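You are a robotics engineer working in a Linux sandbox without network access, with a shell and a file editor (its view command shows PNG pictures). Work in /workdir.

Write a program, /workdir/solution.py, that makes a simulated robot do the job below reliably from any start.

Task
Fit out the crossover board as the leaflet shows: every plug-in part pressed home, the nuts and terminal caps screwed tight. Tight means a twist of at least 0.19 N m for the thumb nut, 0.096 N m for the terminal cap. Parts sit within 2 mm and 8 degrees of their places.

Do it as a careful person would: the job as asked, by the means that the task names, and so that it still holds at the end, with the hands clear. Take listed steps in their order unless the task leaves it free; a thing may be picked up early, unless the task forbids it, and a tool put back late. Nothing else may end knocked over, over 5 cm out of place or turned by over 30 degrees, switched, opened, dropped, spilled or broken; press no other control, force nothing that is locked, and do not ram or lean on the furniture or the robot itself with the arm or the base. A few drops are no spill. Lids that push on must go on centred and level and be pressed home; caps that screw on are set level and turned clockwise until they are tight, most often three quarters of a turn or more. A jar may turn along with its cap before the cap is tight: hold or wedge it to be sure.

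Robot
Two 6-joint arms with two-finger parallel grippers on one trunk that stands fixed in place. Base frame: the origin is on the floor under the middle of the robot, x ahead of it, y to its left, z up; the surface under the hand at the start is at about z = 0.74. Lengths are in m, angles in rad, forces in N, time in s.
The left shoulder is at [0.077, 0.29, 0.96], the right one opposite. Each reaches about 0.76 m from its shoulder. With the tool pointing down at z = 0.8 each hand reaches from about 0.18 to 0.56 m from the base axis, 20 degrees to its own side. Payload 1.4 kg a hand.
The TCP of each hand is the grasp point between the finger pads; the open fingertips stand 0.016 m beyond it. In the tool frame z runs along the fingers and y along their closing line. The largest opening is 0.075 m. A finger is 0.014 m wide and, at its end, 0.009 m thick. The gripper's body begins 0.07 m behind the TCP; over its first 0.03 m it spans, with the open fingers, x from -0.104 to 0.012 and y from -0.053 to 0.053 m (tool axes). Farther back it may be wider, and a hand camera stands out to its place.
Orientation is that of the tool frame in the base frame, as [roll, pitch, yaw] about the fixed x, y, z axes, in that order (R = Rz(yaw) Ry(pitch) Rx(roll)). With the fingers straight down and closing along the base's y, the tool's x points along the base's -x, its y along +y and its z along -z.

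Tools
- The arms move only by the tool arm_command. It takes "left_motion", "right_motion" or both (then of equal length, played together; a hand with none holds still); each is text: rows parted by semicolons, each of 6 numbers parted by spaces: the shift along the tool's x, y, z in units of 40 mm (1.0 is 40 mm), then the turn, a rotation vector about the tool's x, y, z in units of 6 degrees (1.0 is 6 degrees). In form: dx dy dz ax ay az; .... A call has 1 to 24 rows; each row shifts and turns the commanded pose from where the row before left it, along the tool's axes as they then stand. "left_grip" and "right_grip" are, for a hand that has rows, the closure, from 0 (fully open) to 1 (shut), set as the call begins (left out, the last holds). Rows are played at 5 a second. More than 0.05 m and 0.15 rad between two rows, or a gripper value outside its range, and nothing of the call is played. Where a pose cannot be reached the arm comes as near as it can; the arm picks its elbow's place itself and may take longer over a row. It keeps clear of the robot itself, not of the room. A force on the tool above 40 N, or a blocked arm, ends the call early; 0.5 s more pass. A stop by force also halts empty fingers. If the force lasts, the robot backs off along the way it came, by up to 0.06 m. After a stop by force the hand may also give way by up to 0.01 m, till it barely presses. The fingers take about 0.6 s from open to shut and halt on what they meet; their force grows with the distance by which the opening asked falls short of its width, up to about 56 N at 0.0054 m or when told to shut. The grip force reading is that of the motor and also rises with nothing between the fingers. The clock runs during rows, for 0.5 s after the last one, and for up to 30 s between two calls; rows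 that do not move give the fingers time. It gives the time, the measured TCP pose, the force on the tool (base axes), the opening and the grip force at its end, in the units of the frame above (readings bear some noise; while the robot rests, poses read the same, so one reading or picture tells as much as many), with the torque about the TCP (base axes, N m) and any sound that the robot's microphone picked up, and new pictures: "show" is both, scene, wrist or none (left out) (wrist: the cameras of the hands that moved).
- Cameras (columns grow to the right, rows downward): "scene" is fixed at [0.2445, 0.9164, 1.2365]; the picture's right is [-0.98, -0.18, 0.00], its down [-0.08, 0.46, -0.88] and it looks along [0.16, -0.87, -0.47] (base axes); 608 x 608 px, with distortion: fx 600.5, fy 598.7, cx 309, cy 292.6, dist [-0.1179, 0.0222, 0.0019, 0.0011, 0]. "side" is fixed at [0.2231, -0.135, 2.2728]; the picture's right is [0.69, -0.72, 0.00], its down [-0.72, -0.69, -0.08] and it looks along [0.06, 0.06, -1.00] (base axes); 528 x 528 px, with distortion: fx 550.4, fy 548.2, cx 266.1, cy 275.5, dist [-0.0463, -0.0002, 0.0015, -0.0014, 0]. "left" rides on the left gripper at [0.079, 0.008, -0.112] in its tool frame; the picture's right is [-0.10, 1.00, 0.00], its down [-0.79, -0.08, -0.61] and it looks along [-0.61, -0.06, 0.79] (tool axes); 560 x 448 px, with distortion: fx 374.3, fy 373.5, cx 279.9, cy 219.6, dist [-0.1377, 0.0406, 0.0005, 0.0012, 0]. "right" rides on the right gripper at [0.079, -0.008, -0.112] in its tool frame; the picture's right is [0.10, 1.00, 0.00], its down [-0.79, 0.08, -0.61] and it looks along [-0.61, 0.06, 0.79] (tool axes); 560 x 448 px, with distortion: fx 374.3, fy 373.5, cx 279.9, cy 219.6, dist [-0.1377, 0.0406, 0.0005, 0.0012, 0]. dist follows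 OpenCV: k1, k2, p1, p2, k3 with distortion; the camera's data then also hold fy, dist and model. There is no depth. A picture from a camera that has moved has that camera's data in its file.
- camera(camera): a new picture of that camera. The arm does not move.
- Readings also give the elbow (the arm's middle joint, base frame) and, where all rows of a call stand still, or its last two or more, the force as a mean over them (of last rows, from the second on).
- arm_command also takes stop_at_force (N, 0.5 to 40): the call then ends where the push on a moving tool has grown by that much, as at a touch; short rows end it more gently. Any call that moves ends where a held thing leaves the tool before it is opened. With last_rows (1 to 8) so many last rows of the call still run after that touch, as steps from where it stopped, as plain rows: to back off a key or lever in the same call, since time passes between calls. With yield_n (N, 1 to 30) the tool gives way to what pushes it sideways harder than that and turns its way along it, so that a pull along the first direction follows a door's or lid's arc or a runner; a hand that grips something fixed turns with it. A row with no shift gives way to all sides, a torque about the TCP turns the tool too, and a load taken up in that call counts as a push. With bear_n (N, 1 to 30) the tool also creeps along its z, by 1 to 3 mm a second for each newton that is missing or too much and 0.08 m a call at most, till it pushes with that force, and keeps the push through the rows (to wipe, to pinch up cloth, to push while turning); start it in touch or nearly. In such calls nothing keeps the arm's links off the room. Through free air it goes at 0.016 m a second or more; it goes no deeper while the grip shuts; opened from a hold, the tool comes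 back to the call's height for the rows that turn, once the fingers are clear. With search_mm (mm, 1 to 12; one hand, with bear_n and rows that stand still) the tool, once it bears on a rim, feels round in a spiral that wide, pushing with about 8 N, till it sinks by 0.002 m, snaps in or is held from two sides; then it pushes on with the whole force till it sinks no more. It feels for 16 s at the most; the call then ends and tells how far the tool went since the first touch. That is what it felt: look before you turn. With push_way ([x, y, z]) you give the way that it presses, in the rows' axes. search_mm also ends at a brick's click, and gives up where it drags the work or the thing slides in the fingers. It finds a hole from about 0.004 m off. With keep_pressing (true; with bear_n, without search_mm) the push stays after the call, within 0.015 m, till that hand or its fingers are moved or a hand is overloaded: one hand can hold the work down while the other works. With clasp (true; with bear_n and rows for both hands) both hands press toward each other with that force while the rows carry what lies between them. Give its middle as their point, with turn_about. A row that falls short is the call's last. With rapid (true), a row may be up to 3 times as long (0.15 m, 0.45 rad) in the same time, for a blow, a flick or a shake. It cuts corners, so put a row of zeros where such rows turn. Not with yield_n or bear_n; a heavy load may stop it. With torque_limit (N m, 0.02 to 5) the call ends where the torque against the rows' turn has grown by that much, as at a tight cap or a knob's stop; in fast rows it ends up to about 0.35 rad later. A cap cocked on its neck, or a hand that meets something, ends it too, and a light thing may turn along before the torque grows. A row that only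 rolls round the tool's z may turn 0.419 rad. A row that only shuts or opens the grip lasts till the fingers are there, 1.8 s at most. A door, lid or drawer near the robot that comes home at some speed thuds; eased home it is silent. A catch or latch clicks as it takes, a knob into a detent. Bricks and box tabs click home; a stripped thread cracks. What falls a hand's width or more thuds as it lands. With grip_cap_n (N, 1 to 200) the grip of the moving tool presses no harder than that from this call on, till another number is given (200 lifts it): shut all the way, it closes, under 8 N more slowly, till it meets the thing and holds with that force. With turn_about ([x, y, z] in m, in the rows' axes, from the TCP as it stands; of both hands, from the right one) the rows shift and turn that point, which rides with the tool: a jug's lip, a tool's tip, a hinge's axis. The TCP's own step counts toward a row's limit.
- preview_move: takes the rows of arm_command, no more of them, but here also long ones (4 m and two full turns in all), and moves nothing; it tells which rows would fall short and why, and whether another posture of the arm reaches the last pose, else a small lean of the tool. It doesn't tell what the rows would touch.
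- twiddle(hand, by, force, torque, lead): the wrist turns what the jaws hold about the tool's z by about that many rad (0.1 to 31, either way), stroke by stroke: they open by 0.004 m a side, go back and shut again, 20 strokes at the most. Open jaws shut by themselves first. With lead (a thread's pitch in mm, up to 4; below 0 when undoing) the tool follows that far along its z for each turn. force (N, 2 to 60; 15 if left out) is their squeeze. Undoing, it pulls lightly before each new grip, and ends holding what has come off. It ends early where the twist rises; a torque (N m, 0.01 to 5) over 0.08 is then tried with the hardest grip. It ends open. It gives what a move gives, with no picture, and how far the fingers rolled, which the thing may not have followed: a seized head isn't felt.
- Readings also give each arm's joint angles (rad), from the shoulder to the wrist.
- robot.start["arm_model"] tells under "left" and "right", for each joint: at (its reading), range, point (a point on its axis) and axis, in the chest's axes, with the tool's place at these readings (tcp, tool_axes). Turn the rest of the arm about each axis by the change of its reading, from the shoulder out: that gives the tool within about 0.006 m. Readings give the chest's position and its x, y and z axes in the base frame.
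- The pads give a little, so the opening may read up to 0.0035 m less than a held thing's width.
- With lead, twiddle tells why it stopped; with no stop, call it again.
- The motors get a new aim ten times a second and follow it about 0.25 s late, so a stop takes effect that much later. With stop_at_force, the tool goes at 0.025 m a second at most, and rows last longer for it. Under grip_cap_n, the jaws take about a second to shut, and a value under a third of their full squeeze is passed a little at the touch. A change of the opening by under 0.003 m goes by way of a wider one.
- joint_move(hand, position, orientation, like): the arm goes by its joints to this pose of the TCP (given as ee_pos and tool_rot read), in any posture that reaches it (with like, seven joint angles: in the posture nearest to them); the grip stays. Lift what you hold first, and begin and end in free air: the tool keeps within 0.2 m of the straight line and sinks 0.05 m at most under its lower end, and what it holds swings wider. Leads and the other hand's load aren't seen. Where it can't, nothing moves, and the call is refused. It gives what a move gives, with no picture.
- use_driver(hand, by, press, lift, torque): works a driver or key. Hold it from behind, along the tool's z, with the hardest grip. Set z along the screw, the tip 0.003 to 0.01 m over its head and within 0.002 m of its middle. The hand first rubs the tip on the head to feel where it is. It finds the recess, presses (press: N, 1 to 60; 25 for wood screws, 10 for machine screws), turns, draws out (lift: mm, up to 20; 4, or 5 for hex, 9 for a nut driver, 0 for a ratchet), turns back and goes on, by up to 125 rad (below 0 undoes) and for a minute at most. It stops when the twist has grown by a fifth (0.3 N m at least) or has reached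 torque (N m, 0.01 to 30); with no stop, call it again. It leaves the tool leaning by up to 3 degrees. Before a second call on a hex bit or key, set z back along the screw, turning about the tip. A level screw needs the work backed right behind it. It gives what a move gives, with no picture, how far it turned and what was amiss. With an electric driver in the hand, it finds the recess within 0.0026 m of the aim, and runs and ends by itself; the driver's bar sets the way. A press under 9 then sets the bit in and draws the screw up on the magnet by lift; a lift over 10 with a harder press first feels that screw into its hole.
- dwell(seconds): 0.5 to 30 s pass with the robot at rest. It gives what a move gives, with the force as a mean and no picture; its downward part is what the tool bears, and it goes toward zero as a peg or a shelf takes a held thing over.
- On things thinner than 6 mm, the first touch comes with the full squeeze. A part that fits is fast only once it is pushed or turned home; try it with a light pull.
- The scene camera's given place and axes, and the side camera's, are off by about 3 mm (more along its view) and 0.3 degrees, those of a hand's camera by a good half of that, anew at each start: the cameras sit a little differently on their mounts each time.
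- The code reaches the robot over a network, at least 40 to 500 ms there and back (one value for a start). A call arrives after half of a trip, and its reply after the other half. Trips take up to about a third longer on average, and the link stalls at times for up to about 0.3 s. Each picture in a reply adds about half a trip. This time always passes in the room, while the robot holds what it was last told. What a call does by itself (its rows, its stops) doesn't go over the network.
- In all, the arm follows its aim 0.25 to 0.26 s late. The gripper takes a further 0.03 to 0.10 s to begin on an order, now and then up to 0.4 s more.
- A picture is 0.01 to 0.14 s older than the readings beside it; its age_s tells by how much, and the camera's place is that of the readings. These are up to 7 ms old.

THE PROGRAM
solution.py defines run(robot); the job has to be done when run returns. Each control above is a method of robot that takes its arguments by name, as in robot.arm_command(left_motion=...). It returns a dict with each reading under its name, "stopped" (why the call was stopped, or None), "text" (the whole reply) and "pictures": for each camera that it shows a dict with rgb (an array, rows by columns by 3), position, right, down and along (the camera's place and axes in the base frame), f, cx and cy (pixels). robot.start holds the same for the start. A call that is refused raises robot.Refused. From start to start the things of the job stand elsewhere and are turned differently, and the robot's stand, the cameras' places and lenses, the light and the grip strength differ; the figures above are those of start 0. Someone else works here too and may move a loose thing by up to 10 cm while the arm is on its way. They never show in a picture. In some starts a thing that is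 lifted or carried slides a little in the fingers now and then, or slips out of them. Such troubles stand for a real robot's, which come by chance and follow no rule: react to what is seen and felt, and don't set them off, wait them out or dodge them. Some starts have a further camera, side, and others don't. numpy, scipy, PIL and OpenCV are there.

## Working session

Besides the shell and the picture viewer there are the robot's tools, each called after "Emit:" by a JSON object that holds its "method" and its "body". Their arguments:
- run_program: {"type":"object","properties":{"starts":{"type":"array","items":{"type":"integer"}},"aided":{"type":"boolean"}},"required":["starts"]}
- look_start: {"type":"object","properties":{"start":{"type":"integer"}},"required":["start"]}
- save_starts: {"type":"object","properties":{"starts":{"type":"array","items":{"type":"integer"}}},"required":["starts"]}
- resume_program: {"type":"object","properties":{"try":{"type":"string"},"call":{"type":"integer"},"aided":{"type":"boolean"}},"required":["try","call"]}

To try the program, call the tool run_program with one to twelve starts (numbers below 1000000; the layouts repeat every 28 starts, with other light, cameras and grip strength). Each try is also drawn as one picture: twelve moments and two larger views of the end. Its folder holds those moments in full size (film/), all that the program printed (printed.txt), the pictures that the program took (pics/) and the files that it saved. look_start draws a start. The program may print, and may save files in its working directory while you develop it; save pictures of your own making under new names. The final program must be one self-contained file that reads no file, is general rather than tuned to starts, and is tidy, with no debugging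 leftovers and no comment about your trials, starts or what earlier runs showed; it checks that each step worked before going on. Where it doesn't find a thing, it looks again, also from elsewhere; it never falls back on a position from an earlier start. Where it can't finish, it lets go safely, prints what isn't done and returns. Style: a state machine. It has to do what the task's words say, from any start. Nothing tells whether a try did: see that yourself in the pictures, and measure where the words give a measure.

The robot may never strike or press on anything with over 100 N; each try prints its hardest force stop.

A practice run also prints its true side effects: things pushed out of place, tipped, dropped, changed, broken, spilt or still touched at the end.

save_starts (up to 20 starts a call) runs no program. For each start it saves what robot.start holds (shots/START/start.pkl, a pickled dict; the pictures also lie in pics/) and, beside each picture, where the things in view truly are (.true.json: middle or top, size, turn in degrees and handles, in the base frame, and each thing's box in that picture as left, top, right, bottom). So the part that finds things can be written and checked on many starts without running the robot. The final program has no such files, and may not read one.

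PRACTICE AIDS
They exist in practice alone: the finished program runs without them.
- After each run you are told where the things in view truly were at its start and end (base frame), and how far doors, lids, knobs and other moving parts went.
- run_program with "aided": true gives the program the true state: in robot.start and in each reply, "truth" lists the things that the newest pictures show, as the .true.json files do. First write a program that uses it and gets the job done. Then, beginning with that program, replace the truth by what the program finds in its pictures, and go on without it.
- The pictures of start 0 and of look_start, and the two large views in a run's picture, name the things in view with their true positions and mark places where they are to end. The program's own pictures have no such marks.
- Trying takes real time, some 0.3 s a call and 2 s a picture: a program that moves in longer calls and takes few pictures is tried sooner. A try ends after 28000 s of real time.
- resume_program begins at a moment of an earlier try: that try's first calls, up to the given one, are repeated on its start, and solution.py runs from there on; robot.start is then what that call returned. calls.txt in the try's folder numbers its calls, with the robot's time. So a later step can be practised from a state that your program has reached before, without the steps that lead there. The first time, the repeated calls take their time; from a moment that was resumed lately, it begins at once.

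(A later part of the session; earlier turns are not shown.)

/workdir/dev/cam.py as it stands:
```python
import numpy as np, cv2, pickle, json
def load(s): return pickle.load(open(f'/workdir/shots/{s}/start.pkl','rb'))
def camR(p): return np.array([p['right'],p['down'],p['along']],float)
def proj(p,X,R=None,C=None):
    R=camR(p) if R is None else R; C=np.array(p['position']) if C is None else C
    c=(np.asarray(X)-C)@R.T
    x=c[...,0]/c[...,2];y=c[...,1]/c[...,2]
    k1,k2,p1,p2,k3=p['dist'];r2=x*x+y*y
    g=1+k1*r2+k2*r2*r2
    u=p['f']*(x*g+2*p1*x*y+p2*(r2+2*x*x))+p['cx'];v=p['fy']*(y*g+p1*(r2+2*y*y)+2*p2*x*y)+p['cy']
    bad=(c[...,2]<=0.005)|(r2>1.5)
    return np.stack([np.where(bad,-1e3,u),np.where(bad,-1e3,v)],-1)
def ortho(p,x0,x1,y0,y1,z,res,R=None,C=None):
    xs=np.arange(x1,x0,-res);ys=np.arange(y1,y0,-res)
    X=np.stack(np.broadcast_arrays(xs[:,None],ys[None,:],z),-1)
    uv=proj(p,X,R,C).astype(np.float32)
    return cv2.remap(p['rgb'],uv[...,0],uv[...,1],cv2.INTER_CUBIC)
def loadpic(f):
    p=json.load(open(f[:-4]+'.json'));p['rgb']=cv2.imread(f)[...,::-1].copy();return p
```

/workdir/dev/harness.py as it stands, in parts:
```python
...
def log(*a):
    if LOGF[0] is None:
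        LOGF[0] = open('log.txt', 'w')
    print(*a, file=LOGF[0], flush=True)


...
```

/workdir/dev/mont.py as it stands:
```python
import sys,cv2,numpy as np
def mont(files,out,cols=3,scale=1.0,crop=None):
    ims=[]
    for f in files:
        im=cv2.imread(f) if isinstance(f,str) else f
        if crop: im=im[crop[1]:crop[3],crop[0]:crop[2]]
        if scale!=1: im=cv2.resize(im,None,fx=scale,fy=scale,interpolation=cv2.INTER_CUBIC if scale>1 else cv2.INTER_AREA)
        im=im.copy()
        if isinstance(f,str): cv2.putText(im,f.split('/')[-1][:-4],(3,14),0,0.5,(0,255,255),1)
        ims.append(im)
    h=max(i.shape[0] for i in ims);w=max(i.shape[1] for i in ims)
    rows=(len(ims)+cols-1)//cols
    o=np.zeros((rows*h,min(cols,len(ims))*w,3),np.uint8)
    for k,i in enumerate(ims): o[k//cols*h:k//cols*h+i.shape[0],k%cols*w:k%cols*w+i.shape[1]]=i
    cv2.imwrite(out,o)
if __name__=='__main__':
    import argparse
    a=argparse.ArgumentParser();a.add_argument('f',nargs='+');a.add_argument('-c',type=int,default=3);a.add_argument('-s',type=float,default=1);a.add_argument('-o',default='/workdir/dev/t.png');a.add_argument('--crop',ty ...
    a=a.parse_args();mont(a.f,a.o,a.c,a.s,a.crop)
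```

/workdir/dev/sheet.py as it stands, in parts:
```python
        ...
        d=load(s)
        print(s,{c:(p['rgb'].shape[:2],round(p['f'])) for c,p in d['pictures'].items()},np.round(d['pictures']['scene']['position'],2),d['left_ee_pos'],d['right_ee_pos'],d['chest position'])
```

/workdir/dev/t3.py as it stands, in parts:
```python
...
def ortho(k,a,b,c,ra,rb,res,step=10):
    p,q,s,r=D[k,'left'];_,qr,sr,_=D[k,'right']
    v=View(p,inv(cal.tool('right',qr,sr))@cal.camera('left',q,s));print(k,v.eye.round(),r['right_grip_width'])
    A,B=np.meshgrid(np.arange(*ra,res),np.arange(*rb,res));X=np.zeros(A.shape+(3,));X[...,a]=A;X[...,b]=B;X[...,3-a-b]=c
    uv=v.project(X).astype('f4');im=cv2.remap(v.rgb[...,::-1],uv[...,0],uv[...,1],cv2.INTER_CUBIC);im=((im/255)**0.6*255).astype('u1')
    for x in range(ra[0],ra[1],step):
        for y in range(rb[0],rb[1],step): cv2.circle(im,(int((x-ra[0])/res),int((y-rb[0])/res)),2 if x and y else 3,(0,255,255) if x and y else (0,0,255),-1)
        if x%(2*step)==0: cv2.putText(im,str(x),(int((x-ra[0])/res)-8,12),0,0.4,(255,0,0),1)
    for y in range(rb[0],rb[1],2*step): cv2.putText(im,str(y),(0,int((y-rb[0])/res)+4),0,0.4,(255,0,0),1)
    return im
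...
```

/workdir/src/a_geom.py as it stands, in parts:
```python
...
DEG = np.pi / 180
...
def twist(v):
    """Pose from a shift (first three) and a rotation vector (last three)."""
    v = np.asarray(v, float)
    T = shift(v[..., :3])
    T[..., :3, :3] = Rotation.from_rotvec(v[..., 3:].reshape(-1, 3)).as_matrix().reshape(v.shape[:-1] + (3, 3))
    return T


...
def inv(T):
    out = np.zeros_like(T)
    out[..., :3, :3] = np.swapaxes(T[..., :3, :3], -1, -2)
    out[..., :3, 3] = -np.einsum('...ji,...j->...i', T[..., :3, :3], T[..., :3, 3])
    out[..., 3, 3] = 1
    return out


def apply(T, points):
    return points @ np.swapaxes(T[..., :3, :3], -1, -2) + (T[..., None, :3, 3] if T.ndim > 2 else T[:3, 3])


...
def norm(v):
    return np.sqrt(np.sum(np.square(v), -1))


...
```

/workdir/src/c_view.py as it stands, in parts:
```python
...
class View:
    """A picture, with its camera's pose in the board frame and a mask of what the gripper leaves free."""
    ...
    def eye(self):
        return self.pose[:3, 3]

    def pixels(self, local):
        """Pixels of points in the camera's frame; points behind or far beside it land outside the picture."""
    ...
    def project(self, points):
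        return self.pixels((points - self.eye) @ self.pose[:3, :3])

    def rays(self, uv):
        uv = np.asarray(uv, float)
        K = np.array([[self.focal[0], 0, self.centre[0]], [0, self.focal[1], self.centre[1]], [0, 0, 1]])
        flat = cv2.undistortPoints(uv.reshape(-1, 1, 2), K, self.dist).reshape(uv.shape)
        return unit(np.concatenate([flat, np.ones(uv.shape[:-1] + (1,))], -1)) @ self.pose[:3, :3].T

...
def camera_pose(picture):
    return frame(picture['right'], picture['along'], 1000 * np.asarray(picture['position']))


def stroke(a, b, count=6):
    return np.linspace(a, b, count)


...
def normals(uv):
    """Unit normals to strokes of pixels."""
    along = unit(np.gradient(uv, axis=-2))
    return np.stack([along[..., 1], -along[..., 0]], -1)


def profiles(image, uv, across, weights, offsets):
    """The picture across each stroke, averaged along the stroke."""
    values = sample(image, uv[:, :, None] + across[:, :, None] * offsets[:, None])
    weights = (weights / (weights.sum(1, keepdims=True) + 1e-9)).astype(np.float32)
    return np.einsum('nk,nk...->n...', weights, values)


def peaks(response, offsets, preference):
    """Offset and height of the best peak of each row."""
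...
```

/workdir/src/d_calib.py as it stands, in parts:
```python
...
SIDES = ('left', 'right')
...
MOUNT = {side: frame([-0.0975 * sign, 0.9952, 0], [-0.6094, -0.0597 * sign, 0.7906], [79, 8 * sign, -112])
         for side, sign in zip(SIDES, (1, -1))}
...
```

View /workdir/dev/t.png

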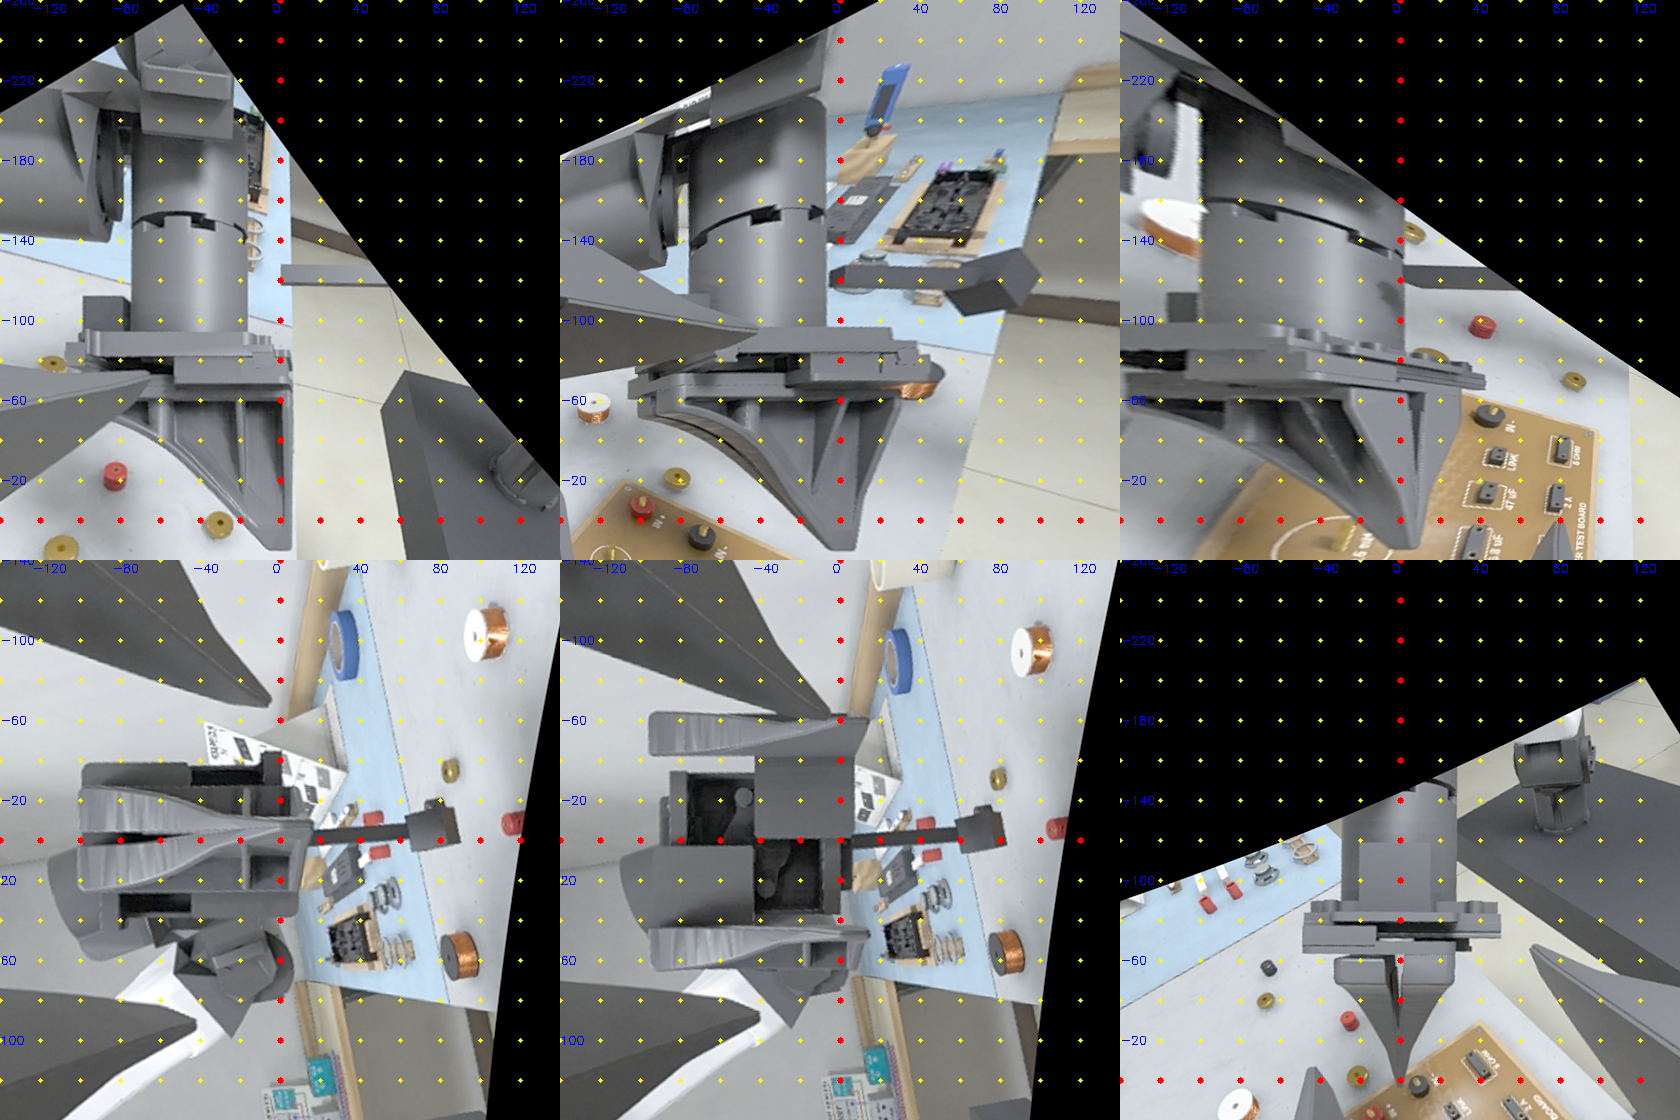

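```bash
cd /workdir/dev && cat > t5.py <<'E'
import sys;sys.path.insert(0,'../src')
from d_calib import *
from cam import load
from mont import mont
import pickle
# average of the start pictures, warped to one ideal camera
acc={}
for h in SIDES:
    ims=[]
    for s in range(40):
        st=load(s);p=st['pictures'][h];v=View(p,np.eye(4))
        x,y=np.meshgrid((np.arange(1120)-560)/750,(np.arange(896)-448)/750)
        uv=v.pixels(np.stack([x,y,1+0*x],-1)).astype('f4');im=cv2.remap(p['rgb'],uv[...,0],uv[...,1],cv2.INTER_CUBIC)
        ims.append(im)
    acc[h]=np.array(ims)
    pickle.dump(acc[h][:, ::1, ::1],open(f'own_{h}.pkl','wb'))
    med=np.median(acc[h],0).astype('u1')
    acc[h]=((med[...,::-1]/255)**0.6*255).astype('u1')
    if h=='left': crops=[((im[300:420,330:450,::-1]/255)**0.6*255).astype('u1') for im in ims[:18]]
mont([acc['left'][280:],acc['right'][280:]],'t.png',1,1.2);mont(crops,'t2.png',9,1.5)
E
python t5.py; python mont.py t.png t2.png -c 1 -o t3.png
```

```text
(no output)
```

View /workdir/dev/t3.png

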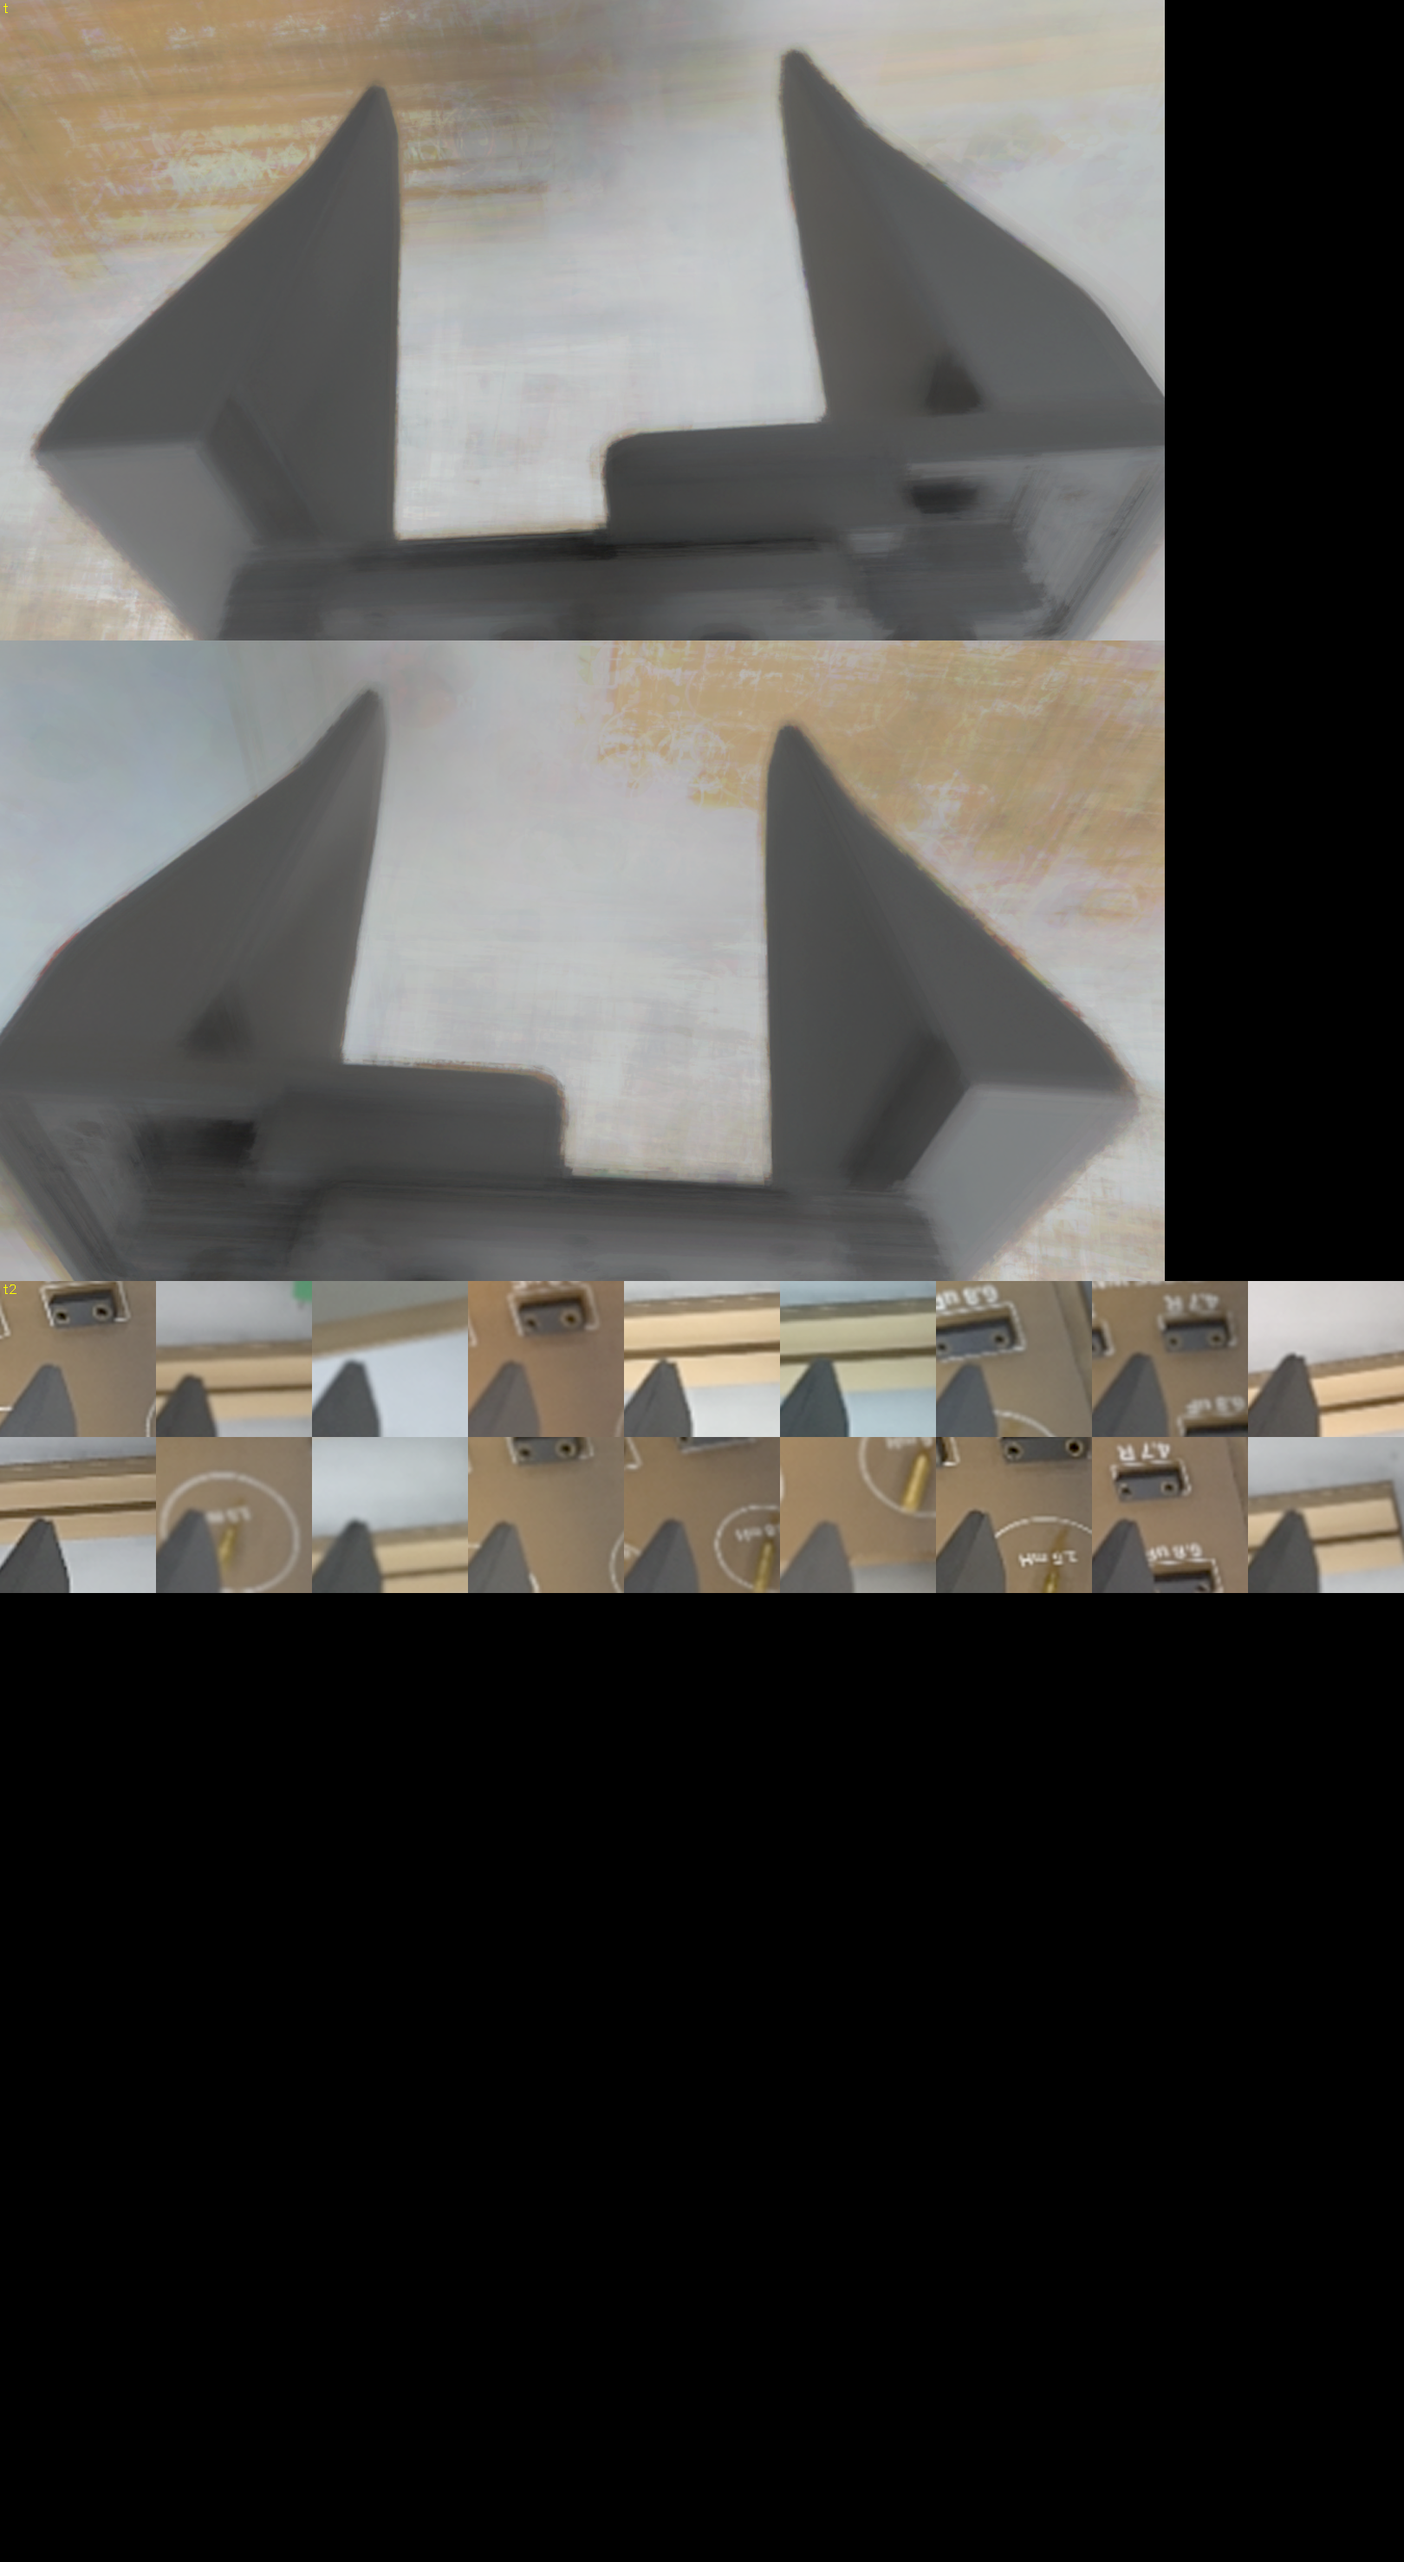

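```bash
cd /workdir/dev && rm own_*.pkl && cat > t6.py <<'E'
import json,cv2,numpy as np
from mont import mont
out={'cement resistor':[], 'load plug':[], 'can capacitor':[]}
for s in range(40):
    for h in ('left','right'):
        t=json.load(open(f'../shots/{s}/pics/000_{h}.true.json'));im=cv2.imread(f'../shots/{s}/pics/000_{h}.png')
        for th in t['things']:
            if th['name'] in out and 'box' in th:
                b=th['box'];cx,cy=(b[0]+b[2])//2,(b[1]+b[3])//2
                if 32<cx<528 and 32<cy<300 and b[2]-b[0]>22 and b[3]-b[1]>22:
                    c=cv2.resize(im[cy-32:cy+32,cx-32:cx+32],None,fx=2.3,fy=2.3,interpolation=cv2.INTER_CUBIC);cv2.putText(c,str(s),(2,12),0,0.45,(255,0,255),1);out[th['name']].append(c)
print({k:len(v) for k,v in out.items()})
mont(out['cement resistor'][:36]+out['load plug'][:24]+out['can capacitor'][:12],'t.png',12)
E
python t6.py
```

```text
{'cement resistor': 45, 'load plug': 22, 'can capacitor': 20}
```

View /workdir/dev/t.png

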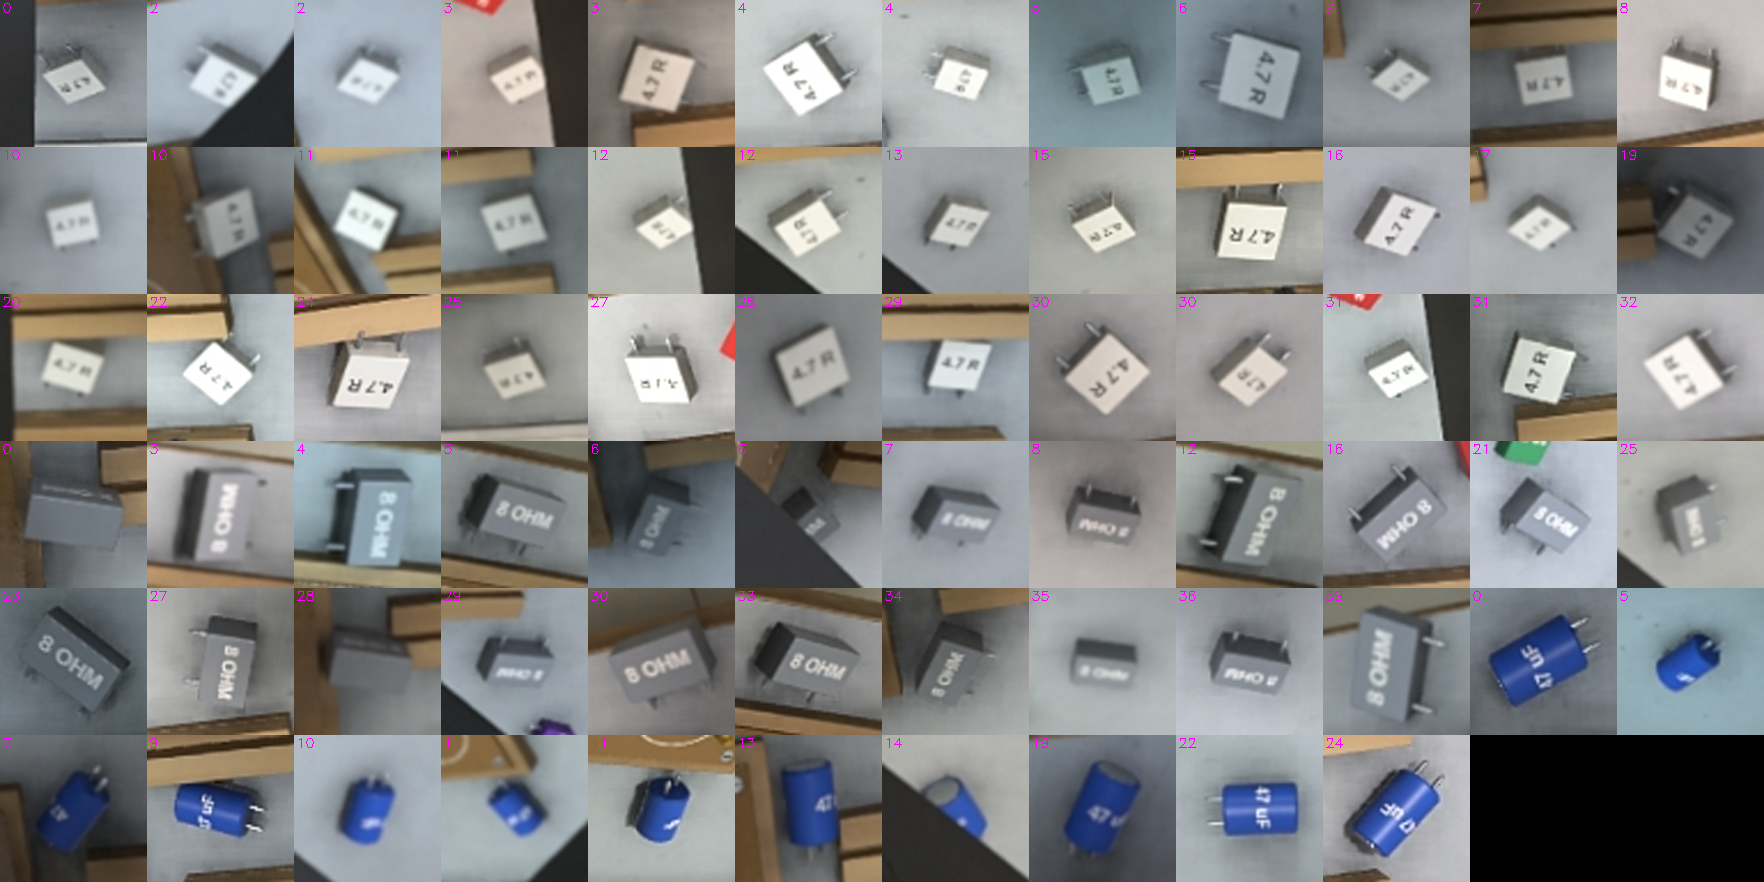

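```bash
cd /workdir/dev && cat > t7.py <<'E'
import sys;sys.path.insert(0,'../src')
from d_calib import *
from cam import load
from mont import mont
np.set_printoptions(precision=2,suppress=True,linewidth=200)
Z=np.array([-52,-40,-20,-12,0,8,14.]);BACK=np.array([-90,-59,-38,-30.5,-19.5,-12,-7])
g0=np.r_[[24.5,19.5,11,7.8,4.8,3.4,2.4],[2,1,0.3,0.2,0,0,0],15.6,-69,-62]
def strokes(g,w,sgn):
    S=[]
    for s in (1,-1):
        o=np.c_[0*Z+6,s*(w/2+g[:7]),Z];i=np.c_[BACK,s*(w/2+g[7:14]),Z]
        for k in range(6):
            S+=[stroke(o[k],o[k+1],8)[1:-1]]
            if k>0:S+=[stroke(i[k],i[k+1],8)[1:-1]]
        S+=[stroke([-5.5,s*(w/2+0.6),g[14]],[-5.5,s*(w/2+1.6),g[14]])]
    S+=[stroke([-45,sgn*8,g[16]],[-45,sgn*20,g[16]]),stroke([-45,sgn*20,g[16]],[-45,sgn*32,g[16]]),stroke([-45,-sgn*8,g[15]-4],[-45,-sgn*30,g[15]-4])]
    return np.array(S)
def edge(view,uv,radius):
    across=normals(uv);off=np.arange(-radius-1.5,radius+1.6,0.5);light=np.log(view.rgb.astype('f4')+25)
    p=profiles(light,uv,across,np.ones(uv.shape[:2]),off);r=norm(p[:,4:]-p[:,:-4])
    o,h=peaks(r,off[2:-2],1/(1+(off[2:-2]/radius)**2));return across[:,2],(uv[:,2]*across[:,2]).sum(-1)+o,h
data=[]
for s in range(40):
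    st=load(s)
    for h in SIDES: data.append([View(st['pictures'][h],MOUNT[h]),h,st[h+'_grip_width']*1e3,np.zeros(6)])
SP=np.r_[[1.5]*3,[0.25*DEG]*3];g=g0.copy()
for rad in (8,6,4,3,2,2,2):
    A=np.eye(len(g))*0.01;b=np.zeros(len(g));res=[]
    for d in data:
        v,h,w,x=d;sg=1 if h=='left' else -1
        f=lambda x,g:v.pixels(apply(inv(MOUNT[h]@twist(x*SP)),strokes(g,w,sg).reshape(-1,3))).reshape(-1,6,2)
        n,t,hh=edge(v,f(x,g),rad)
        e=lambda x,g:(f(x,g)[:,2]*n).sum(-1)-t
        e0=e(x,g);Jx=np.array([e(x+k*1e-3,g)-e0 for k in np.eye(6)]).T/1e-3;Jg=np.array([e(x,g+k*1e-3)-e0 for k in np.eye(len(g))]).T/1e-3
        dx=np.zeros(6)
        for wd in (rad,rad/2,rad/4):
            W=(hh>0.1)/(1+((e0+Jx@dx)/wd)**2)/0.5**2;H=Jx.T@(Jx*W[:,None])+np.eye(6);dx=-np.linalg.solve(H,Jx.T@(W*e0)+x)
        d[3]=x+dx;K=Jg.T@(Jx*W[:,None]);A+=Jg.T@(Jg*W[:,None])-K@np.linalg.solve(H,K.T);b+=Jg.T@(W*(e0+Jx@dx));res.append(e0+Jx@dx)
    g=g-np.linalg.solve(A,b);X=np.array([d[3] for d in data])*SP*[1,1,1,57,57,57];print(rad,g,np.median(np.abs(res)))
print(np.median(np.abs(res),0));print(X[::2].mean(0),X[::2].std(0),X[1::2].mean(0),X[1::2].std(0));print(X[:4]);print(np.sqrt(np.diag(np.linalg.inv(H)))*SP*[1,1,1,57,57,57])
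ims=[]
for d in data[:2]:
    v,h,w,x=d;sg=1 if h=='left' else -1;im=cv2.resize(v.rgb[...,::-1],None,fx=2,fy=2,interpolation=cv2.INTER_CUBIC)
    for p in v.pixels(apply(inv(MOUNT[h]@twist(x*SP)),strokes(g,w,sg).reshape(-1,3))): cv2.circle(im,(int(p[0]*2+1),int(p[1]*2+1)),1,(0,0,255),-1)
    ims.append(im[290:])
mont(ims,'t.png',1)
E
python t7.py
```

```text
8 [ 24.59  19.71  11.3    8.05   5.42   4.33   2.79   2.     2.7    1.44   0.99   0.26   0.08   0.29  17.21 -69.   -62.28] 0.5803879205687175
6 [ 24.65  19.77  11.45   8.09   5.43   4.52   2.9    2.     3.2    1.59   1.08   0.32   0.02   0.32  18.57 -69.   -62.52] 0.3166932862446541
4 [ 24.68  19.77  11.47   8.09   5.44   4.53   2.89   2.     3.37   1.62   1.07   0.33  -0.01   0.32  19.14 -69.   -62.68] 0.20818809214955453
3 [ 24.71  19.81  11.48   8.13   5.45   4.56   2.93   2.     3.47   1.66   1.11   0.37   0.02   0.35  19.32 -69.   -62.92] 0.17597098200823025
2 [ 24.74  19.84  11.5    8.15   5.47   4.58   2.94   2.     3.56   1.71   1.16   0.41   0.07   0.39  19.25 -69.   -63.26] 0.13905786697663286
2 [ 24.74  19.83  11.51   8.13   5.47   4.58   2.92   2.     3.59   1.71   1.16   0.41   0.07   0.4   19.24 -69.   -63.4 ] 0.12623408048169335
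2 [ 24.74  19.83  11.5    8.14   5.46   4.58   2.94   2.     3.59   1.71   1.16   0.41   0.07   0.39  19.27 -69.   -63.43] 0.12172863137566328
[0.08 0.08 0.14 0.08 0.11 0.07 0.1  0.1  0.15 0.08 0.1  0.68 0.08 0.07 0.18 0.09 0.14 0.1  0.13 0.1  0.14 0.1  0.13 0.89 0.65 0.82 2.04]
[-0.35 -0.01 -0.01  0.02 -0.02 -0.03] [0.79 0.95 1.82 0.13 0.07 0.07] [ 0.31 -0.03  0.09 -0.02  0.07  0.07] [0.83 1.12 1.94 0.11 0.07 0.07]
[[-1.11 -0.39 -1.78  0.03 -0.08  0.01]
 [ 1.04  0.76  2.97 -0.26  0.15  0.03]
 [ 0.54 -2.12 -1.19  0.07  0.09 -0.03]
 [ 0.32  0.05 -1.36 -0.06  0.07  0.19]]
[0.54 0.31 0.28 0.14 0.19 0.11]
```

View /workdir/dev/t.png

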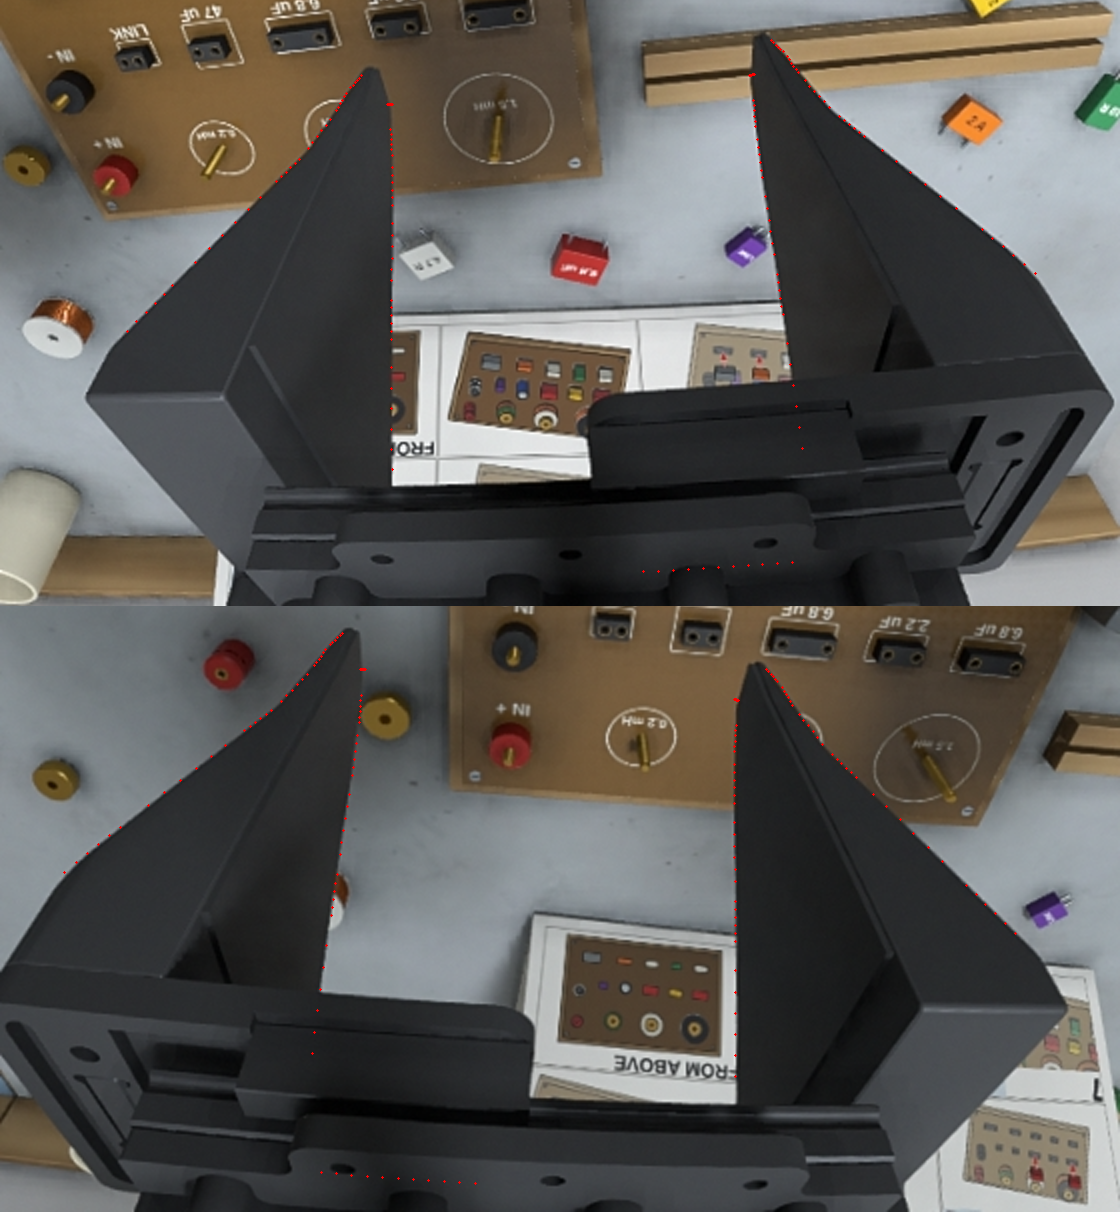

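```bash
cd /workdir/dev && sed -i 's/S+=\[stroke(\[-5.5,s\*(w\/2+0.6),g\[14\]\],\[-5.5,s\*(w\/2+1.6),g\[14\]\])\]/S+=[stroke([6,s*(w\/2+0.9),g[14]],[6,s*(w\/2+1.7),g[14]])]/; s/    S+=\[stroke(\[-45.*$/    S+=[stroke([6,sgn*8,g[16]],[6,sgn*14,g[16]]),stroke([6,sgn*15,g[16]],[6,sgn*21,g[16]]),stroke([3,-sgn*4,g[15]],[3,-sgn*16,g[15]])]/; s/15.6,-69,-62\]/15.6,-71,-62]/' t7.py && python t7.py | tail -9
```

```text
2 [ 24.77  19.88  11.54   8.2    5.48   4.64   2.98   2.     3.63   1.74   1.18   0.44   0.1    0.41  15.86 -72.08 -63.05] 0.09948712302750123
2 [ 24.76  19.88  11.53   8.21   5.48   4.63   2.99   2.     3.64   1.74   1.18   0.44   0.1    0.41  15.88 -72.08 -63.05] 0.09831180201035135
[0.11 0.08 0.12 0.07 0.1  0.08 0.15 0.09 0.13 0.07 0.13 0.14 0.11 0.08 0.14 0.04 0.19 0.09 0.16 0.08 0.12 0.07 0.12 0.13 0.08 0.06 0.15]
[-0.33 -0.05 -0.07  0.01 -0.02 -0.03] [0.79 1.02 1.92 0.11 0.07 0.08] [ 0.33 -0.02  0.12 -0.01  0.07  0.06] [0.87 1.07 1.92 0.11 0.07 0.09]
[[-1.13 -0.56 -1.88 -0.05 -0.07  0.01]
 [ 1.13  0.36  3.83 -0.24  0.15  0.17]
 [ 0.62 -1.97 -1.54  0.09  0.06 -0.02]
 [ 0.38  0.11 -1.42 -0.02  0.06  0.21]]
[0.5  0.23 0.13 0.12 0.18 0.1 ]
```

```bash
cd /workdir/dev && cat > t8.py <<'E'
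import sys;sys.path.insert(0,'../src')
from d_calib import *
from cam import load
from mont import mont
ims=[]
def box(v,im,x,y,z,c):
    for a in range(3):
        for i in (0,1):
            for j in (0,1):
                R=[x,y,z];P=np.zeros((40,3));P[:,a]=np.linspace(*R[a],40);P[:,(a+1)%3]=R[(a+1)%3][i];P[:,(a+2)%3]=R[(a+2)%3][j]
                for p in v.project(P): cv2.circle(im,(int(p[0]),int(p[1])),1,c,-1)
for s,c in ((0,'scene'),(1,'scene'),(2,'scene'),(0,'side'),(1,'side'),(2,'side')):
    p=load(s)['pictures'][c];v=View(p,camera_pose(p));im=((v.rgb[...,::-1]/255)**0.6*255).astype('u1').copy()
    box(v,im,(-140,140),(-380,380),(800,890),(0,0,255));ims.append(im)
mont(ims,'t.png',3)
E
python t8.py
```

```text
(no output)
```

View /workdir/dev/t.png

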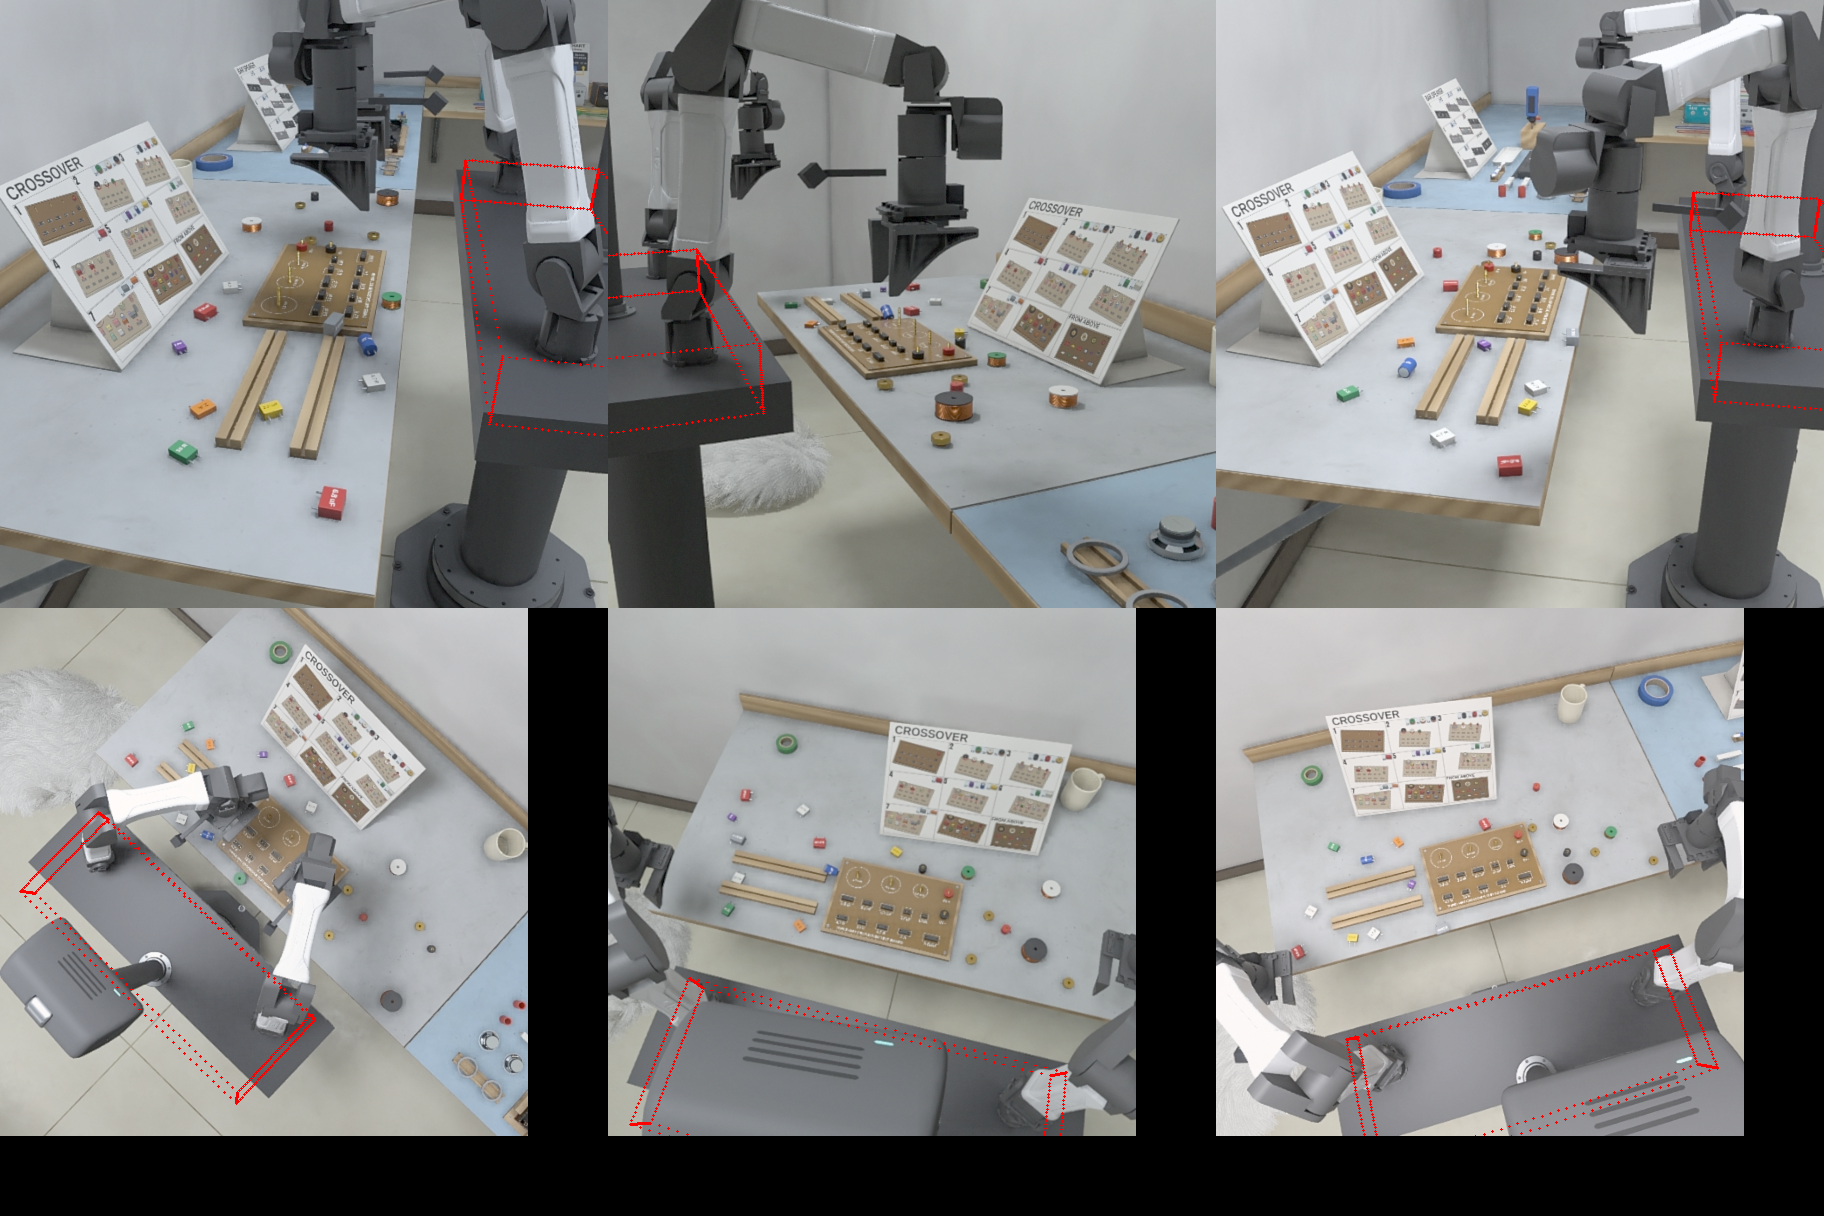

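```bash
cd /workdir/dev && cat > t9.py <<'E'
import sys;sys.path.insert(0,'../src')
from d_calib import *
from cam import load
from mont import mont
np.set_printoptions(precision=0,suppress=True,linewidth=200)
def V(s,c): p=load(s)['pictures'][c];return View(p,camera_pose(p))
def tri(*obs):
    A=np.zeros((3,3));b=np.zeros(3)
    for s,c,u,v in obs:
        w=V(s,c);d=w.rays(np.array([u,v],float));P=np.eye(3)-np.outer(d,d);A+=P;b+=P@w.eye
    return np.linalg.solve(A,b)
print('ped FR',tri((0,'scene',456,166),(1,'scene',183,381),(0,'side',334,419),(2,'side',463,326)))
print('ped FL',tri((0,'scene',479,430),(2,'scene',484,381),(0,'side',78,192),(1,'side',58,367)))
print('leaflet0',tri((0,'scene',123,371),(0,'side',261,114)),tri((0,'scene',229,256),(0,'side',363,220)),tri((0,'scene',149,122),(0,'side',426,161)))
print('leaflet1',tri((1,'scene',359,332),(1,'side',272,226)),tri((1,'scene',492,385),(1,'side',431,247)),tri((1,'scene',571,218),(1,'side',464,137)),tri((1,'scene',421,198),(1,'side',282,114)))
print('leaflet2',tri((2,'scene',108,367),(2,'side',138,208)),tri((2,'scene',209,264),(2,'side',280,190)),tri((2,'scene',137,152),(2,'side',275,89)))
from cam import ortho
ims=[]
for s in range(28):
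    st=load(s);im=ortho(st['pictures']['side'],0.15,1.05,-0.75,0.75,0.74,0.004)[...,::-1].copy();cv2.putText(im,str(s),(2,14),0,0.5,(255,0,255),1);ims.append(im)
    print(s,np.array(st['left_ee_pos'])*1e3,np.array(st['left_tool_rot'])/DEG,np.array(st['right_ee_pos'])*1e3,np.array(st['right_tool_rot'])/DEG,st['pictures']['scene']['position']*1e3) if s<12 else 0
mont(ims,'t.png',5)
E
python t9.py
```

```text
ped FR [ 160. -434.  859.]
ped FL [149. 448. 858.]
leaflet0 [636. 282. 740.] [ 610. -140.  733.] [ 755. -151.  999.]
leaflet1 [655. 106. 726.] [ 686. -316.  744.] [ 834. -301. 1003.] [ 799.  119. 1000.]
leaflet2 [750. 291. 753.] [ 690. -122.  777.] [ 844. -149. 1007.]
0 [312. 121. 976.] [180.   0. 180.] [ 308. -128.  976.] [ 180.    0. -180.] [ 244.  916. 1236.]
1 [ 240.  486. 1011.] [ 179.    0. -180.] [ 280. -436.  974.] [-179.    0.  180.] [   -3. -1244.  1143.]
2 [246. 481. 974.] [ 179.    0. -180.] [ 278. -441. 1005.] [-180.    1.  180.] [ 257. 1280. 1330.]
3 [315. 111. 976.] [-179.    0.  180.] [ 301. -143. 1027.] [ 180.    0. -180.] [ -252. -1039.  1410.]
4 [298. 406. 974.] [ 179.    0. -180.] [ 287. -271.  976.] [ 180.    0. -180.] [ -82. -954. 1145.]
5 [299. 396. 975.] [179.  -1. 180.] [ 319. -232. 1016.] [ 180.    0. -180.] [ -219. -1265.  1362.]
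6 [301. 141. 976.] [-180.   -0.  180.] [ 307. -128.  977.] [179.   0. 180.] [ 145.  892. 1070.]
7 [ 325.  226. 1011.] [ 180.    0. -180.] [ 287. -422. 1004.] [-179.   -0.  180.] [ -27.  801. 1316.]
8 [ 258.  468. 1014.] [ 179.    0. -180.] [ 267. -459.  973.] [-179.    0.  180.] [  840. -1178.  1425.]
9 [ 239.  487. 1005.] [ 179.    0. -180.] [267. -55. 976.] [ 180.   -0. -180.] [  41. -852. 1206.]
10 [ 286.  337. 1018.] [179.   0. 180.] [ 316. -348.  971.] [-179.   -0.  180.] [ 504. 1386. 1441.]
11 [ 270.  449. 1012.] [ 179.    0. -180.] [ 334. -205.  976.] [-180.   -1. -180.] [   -0. -1233.  1251.]
```

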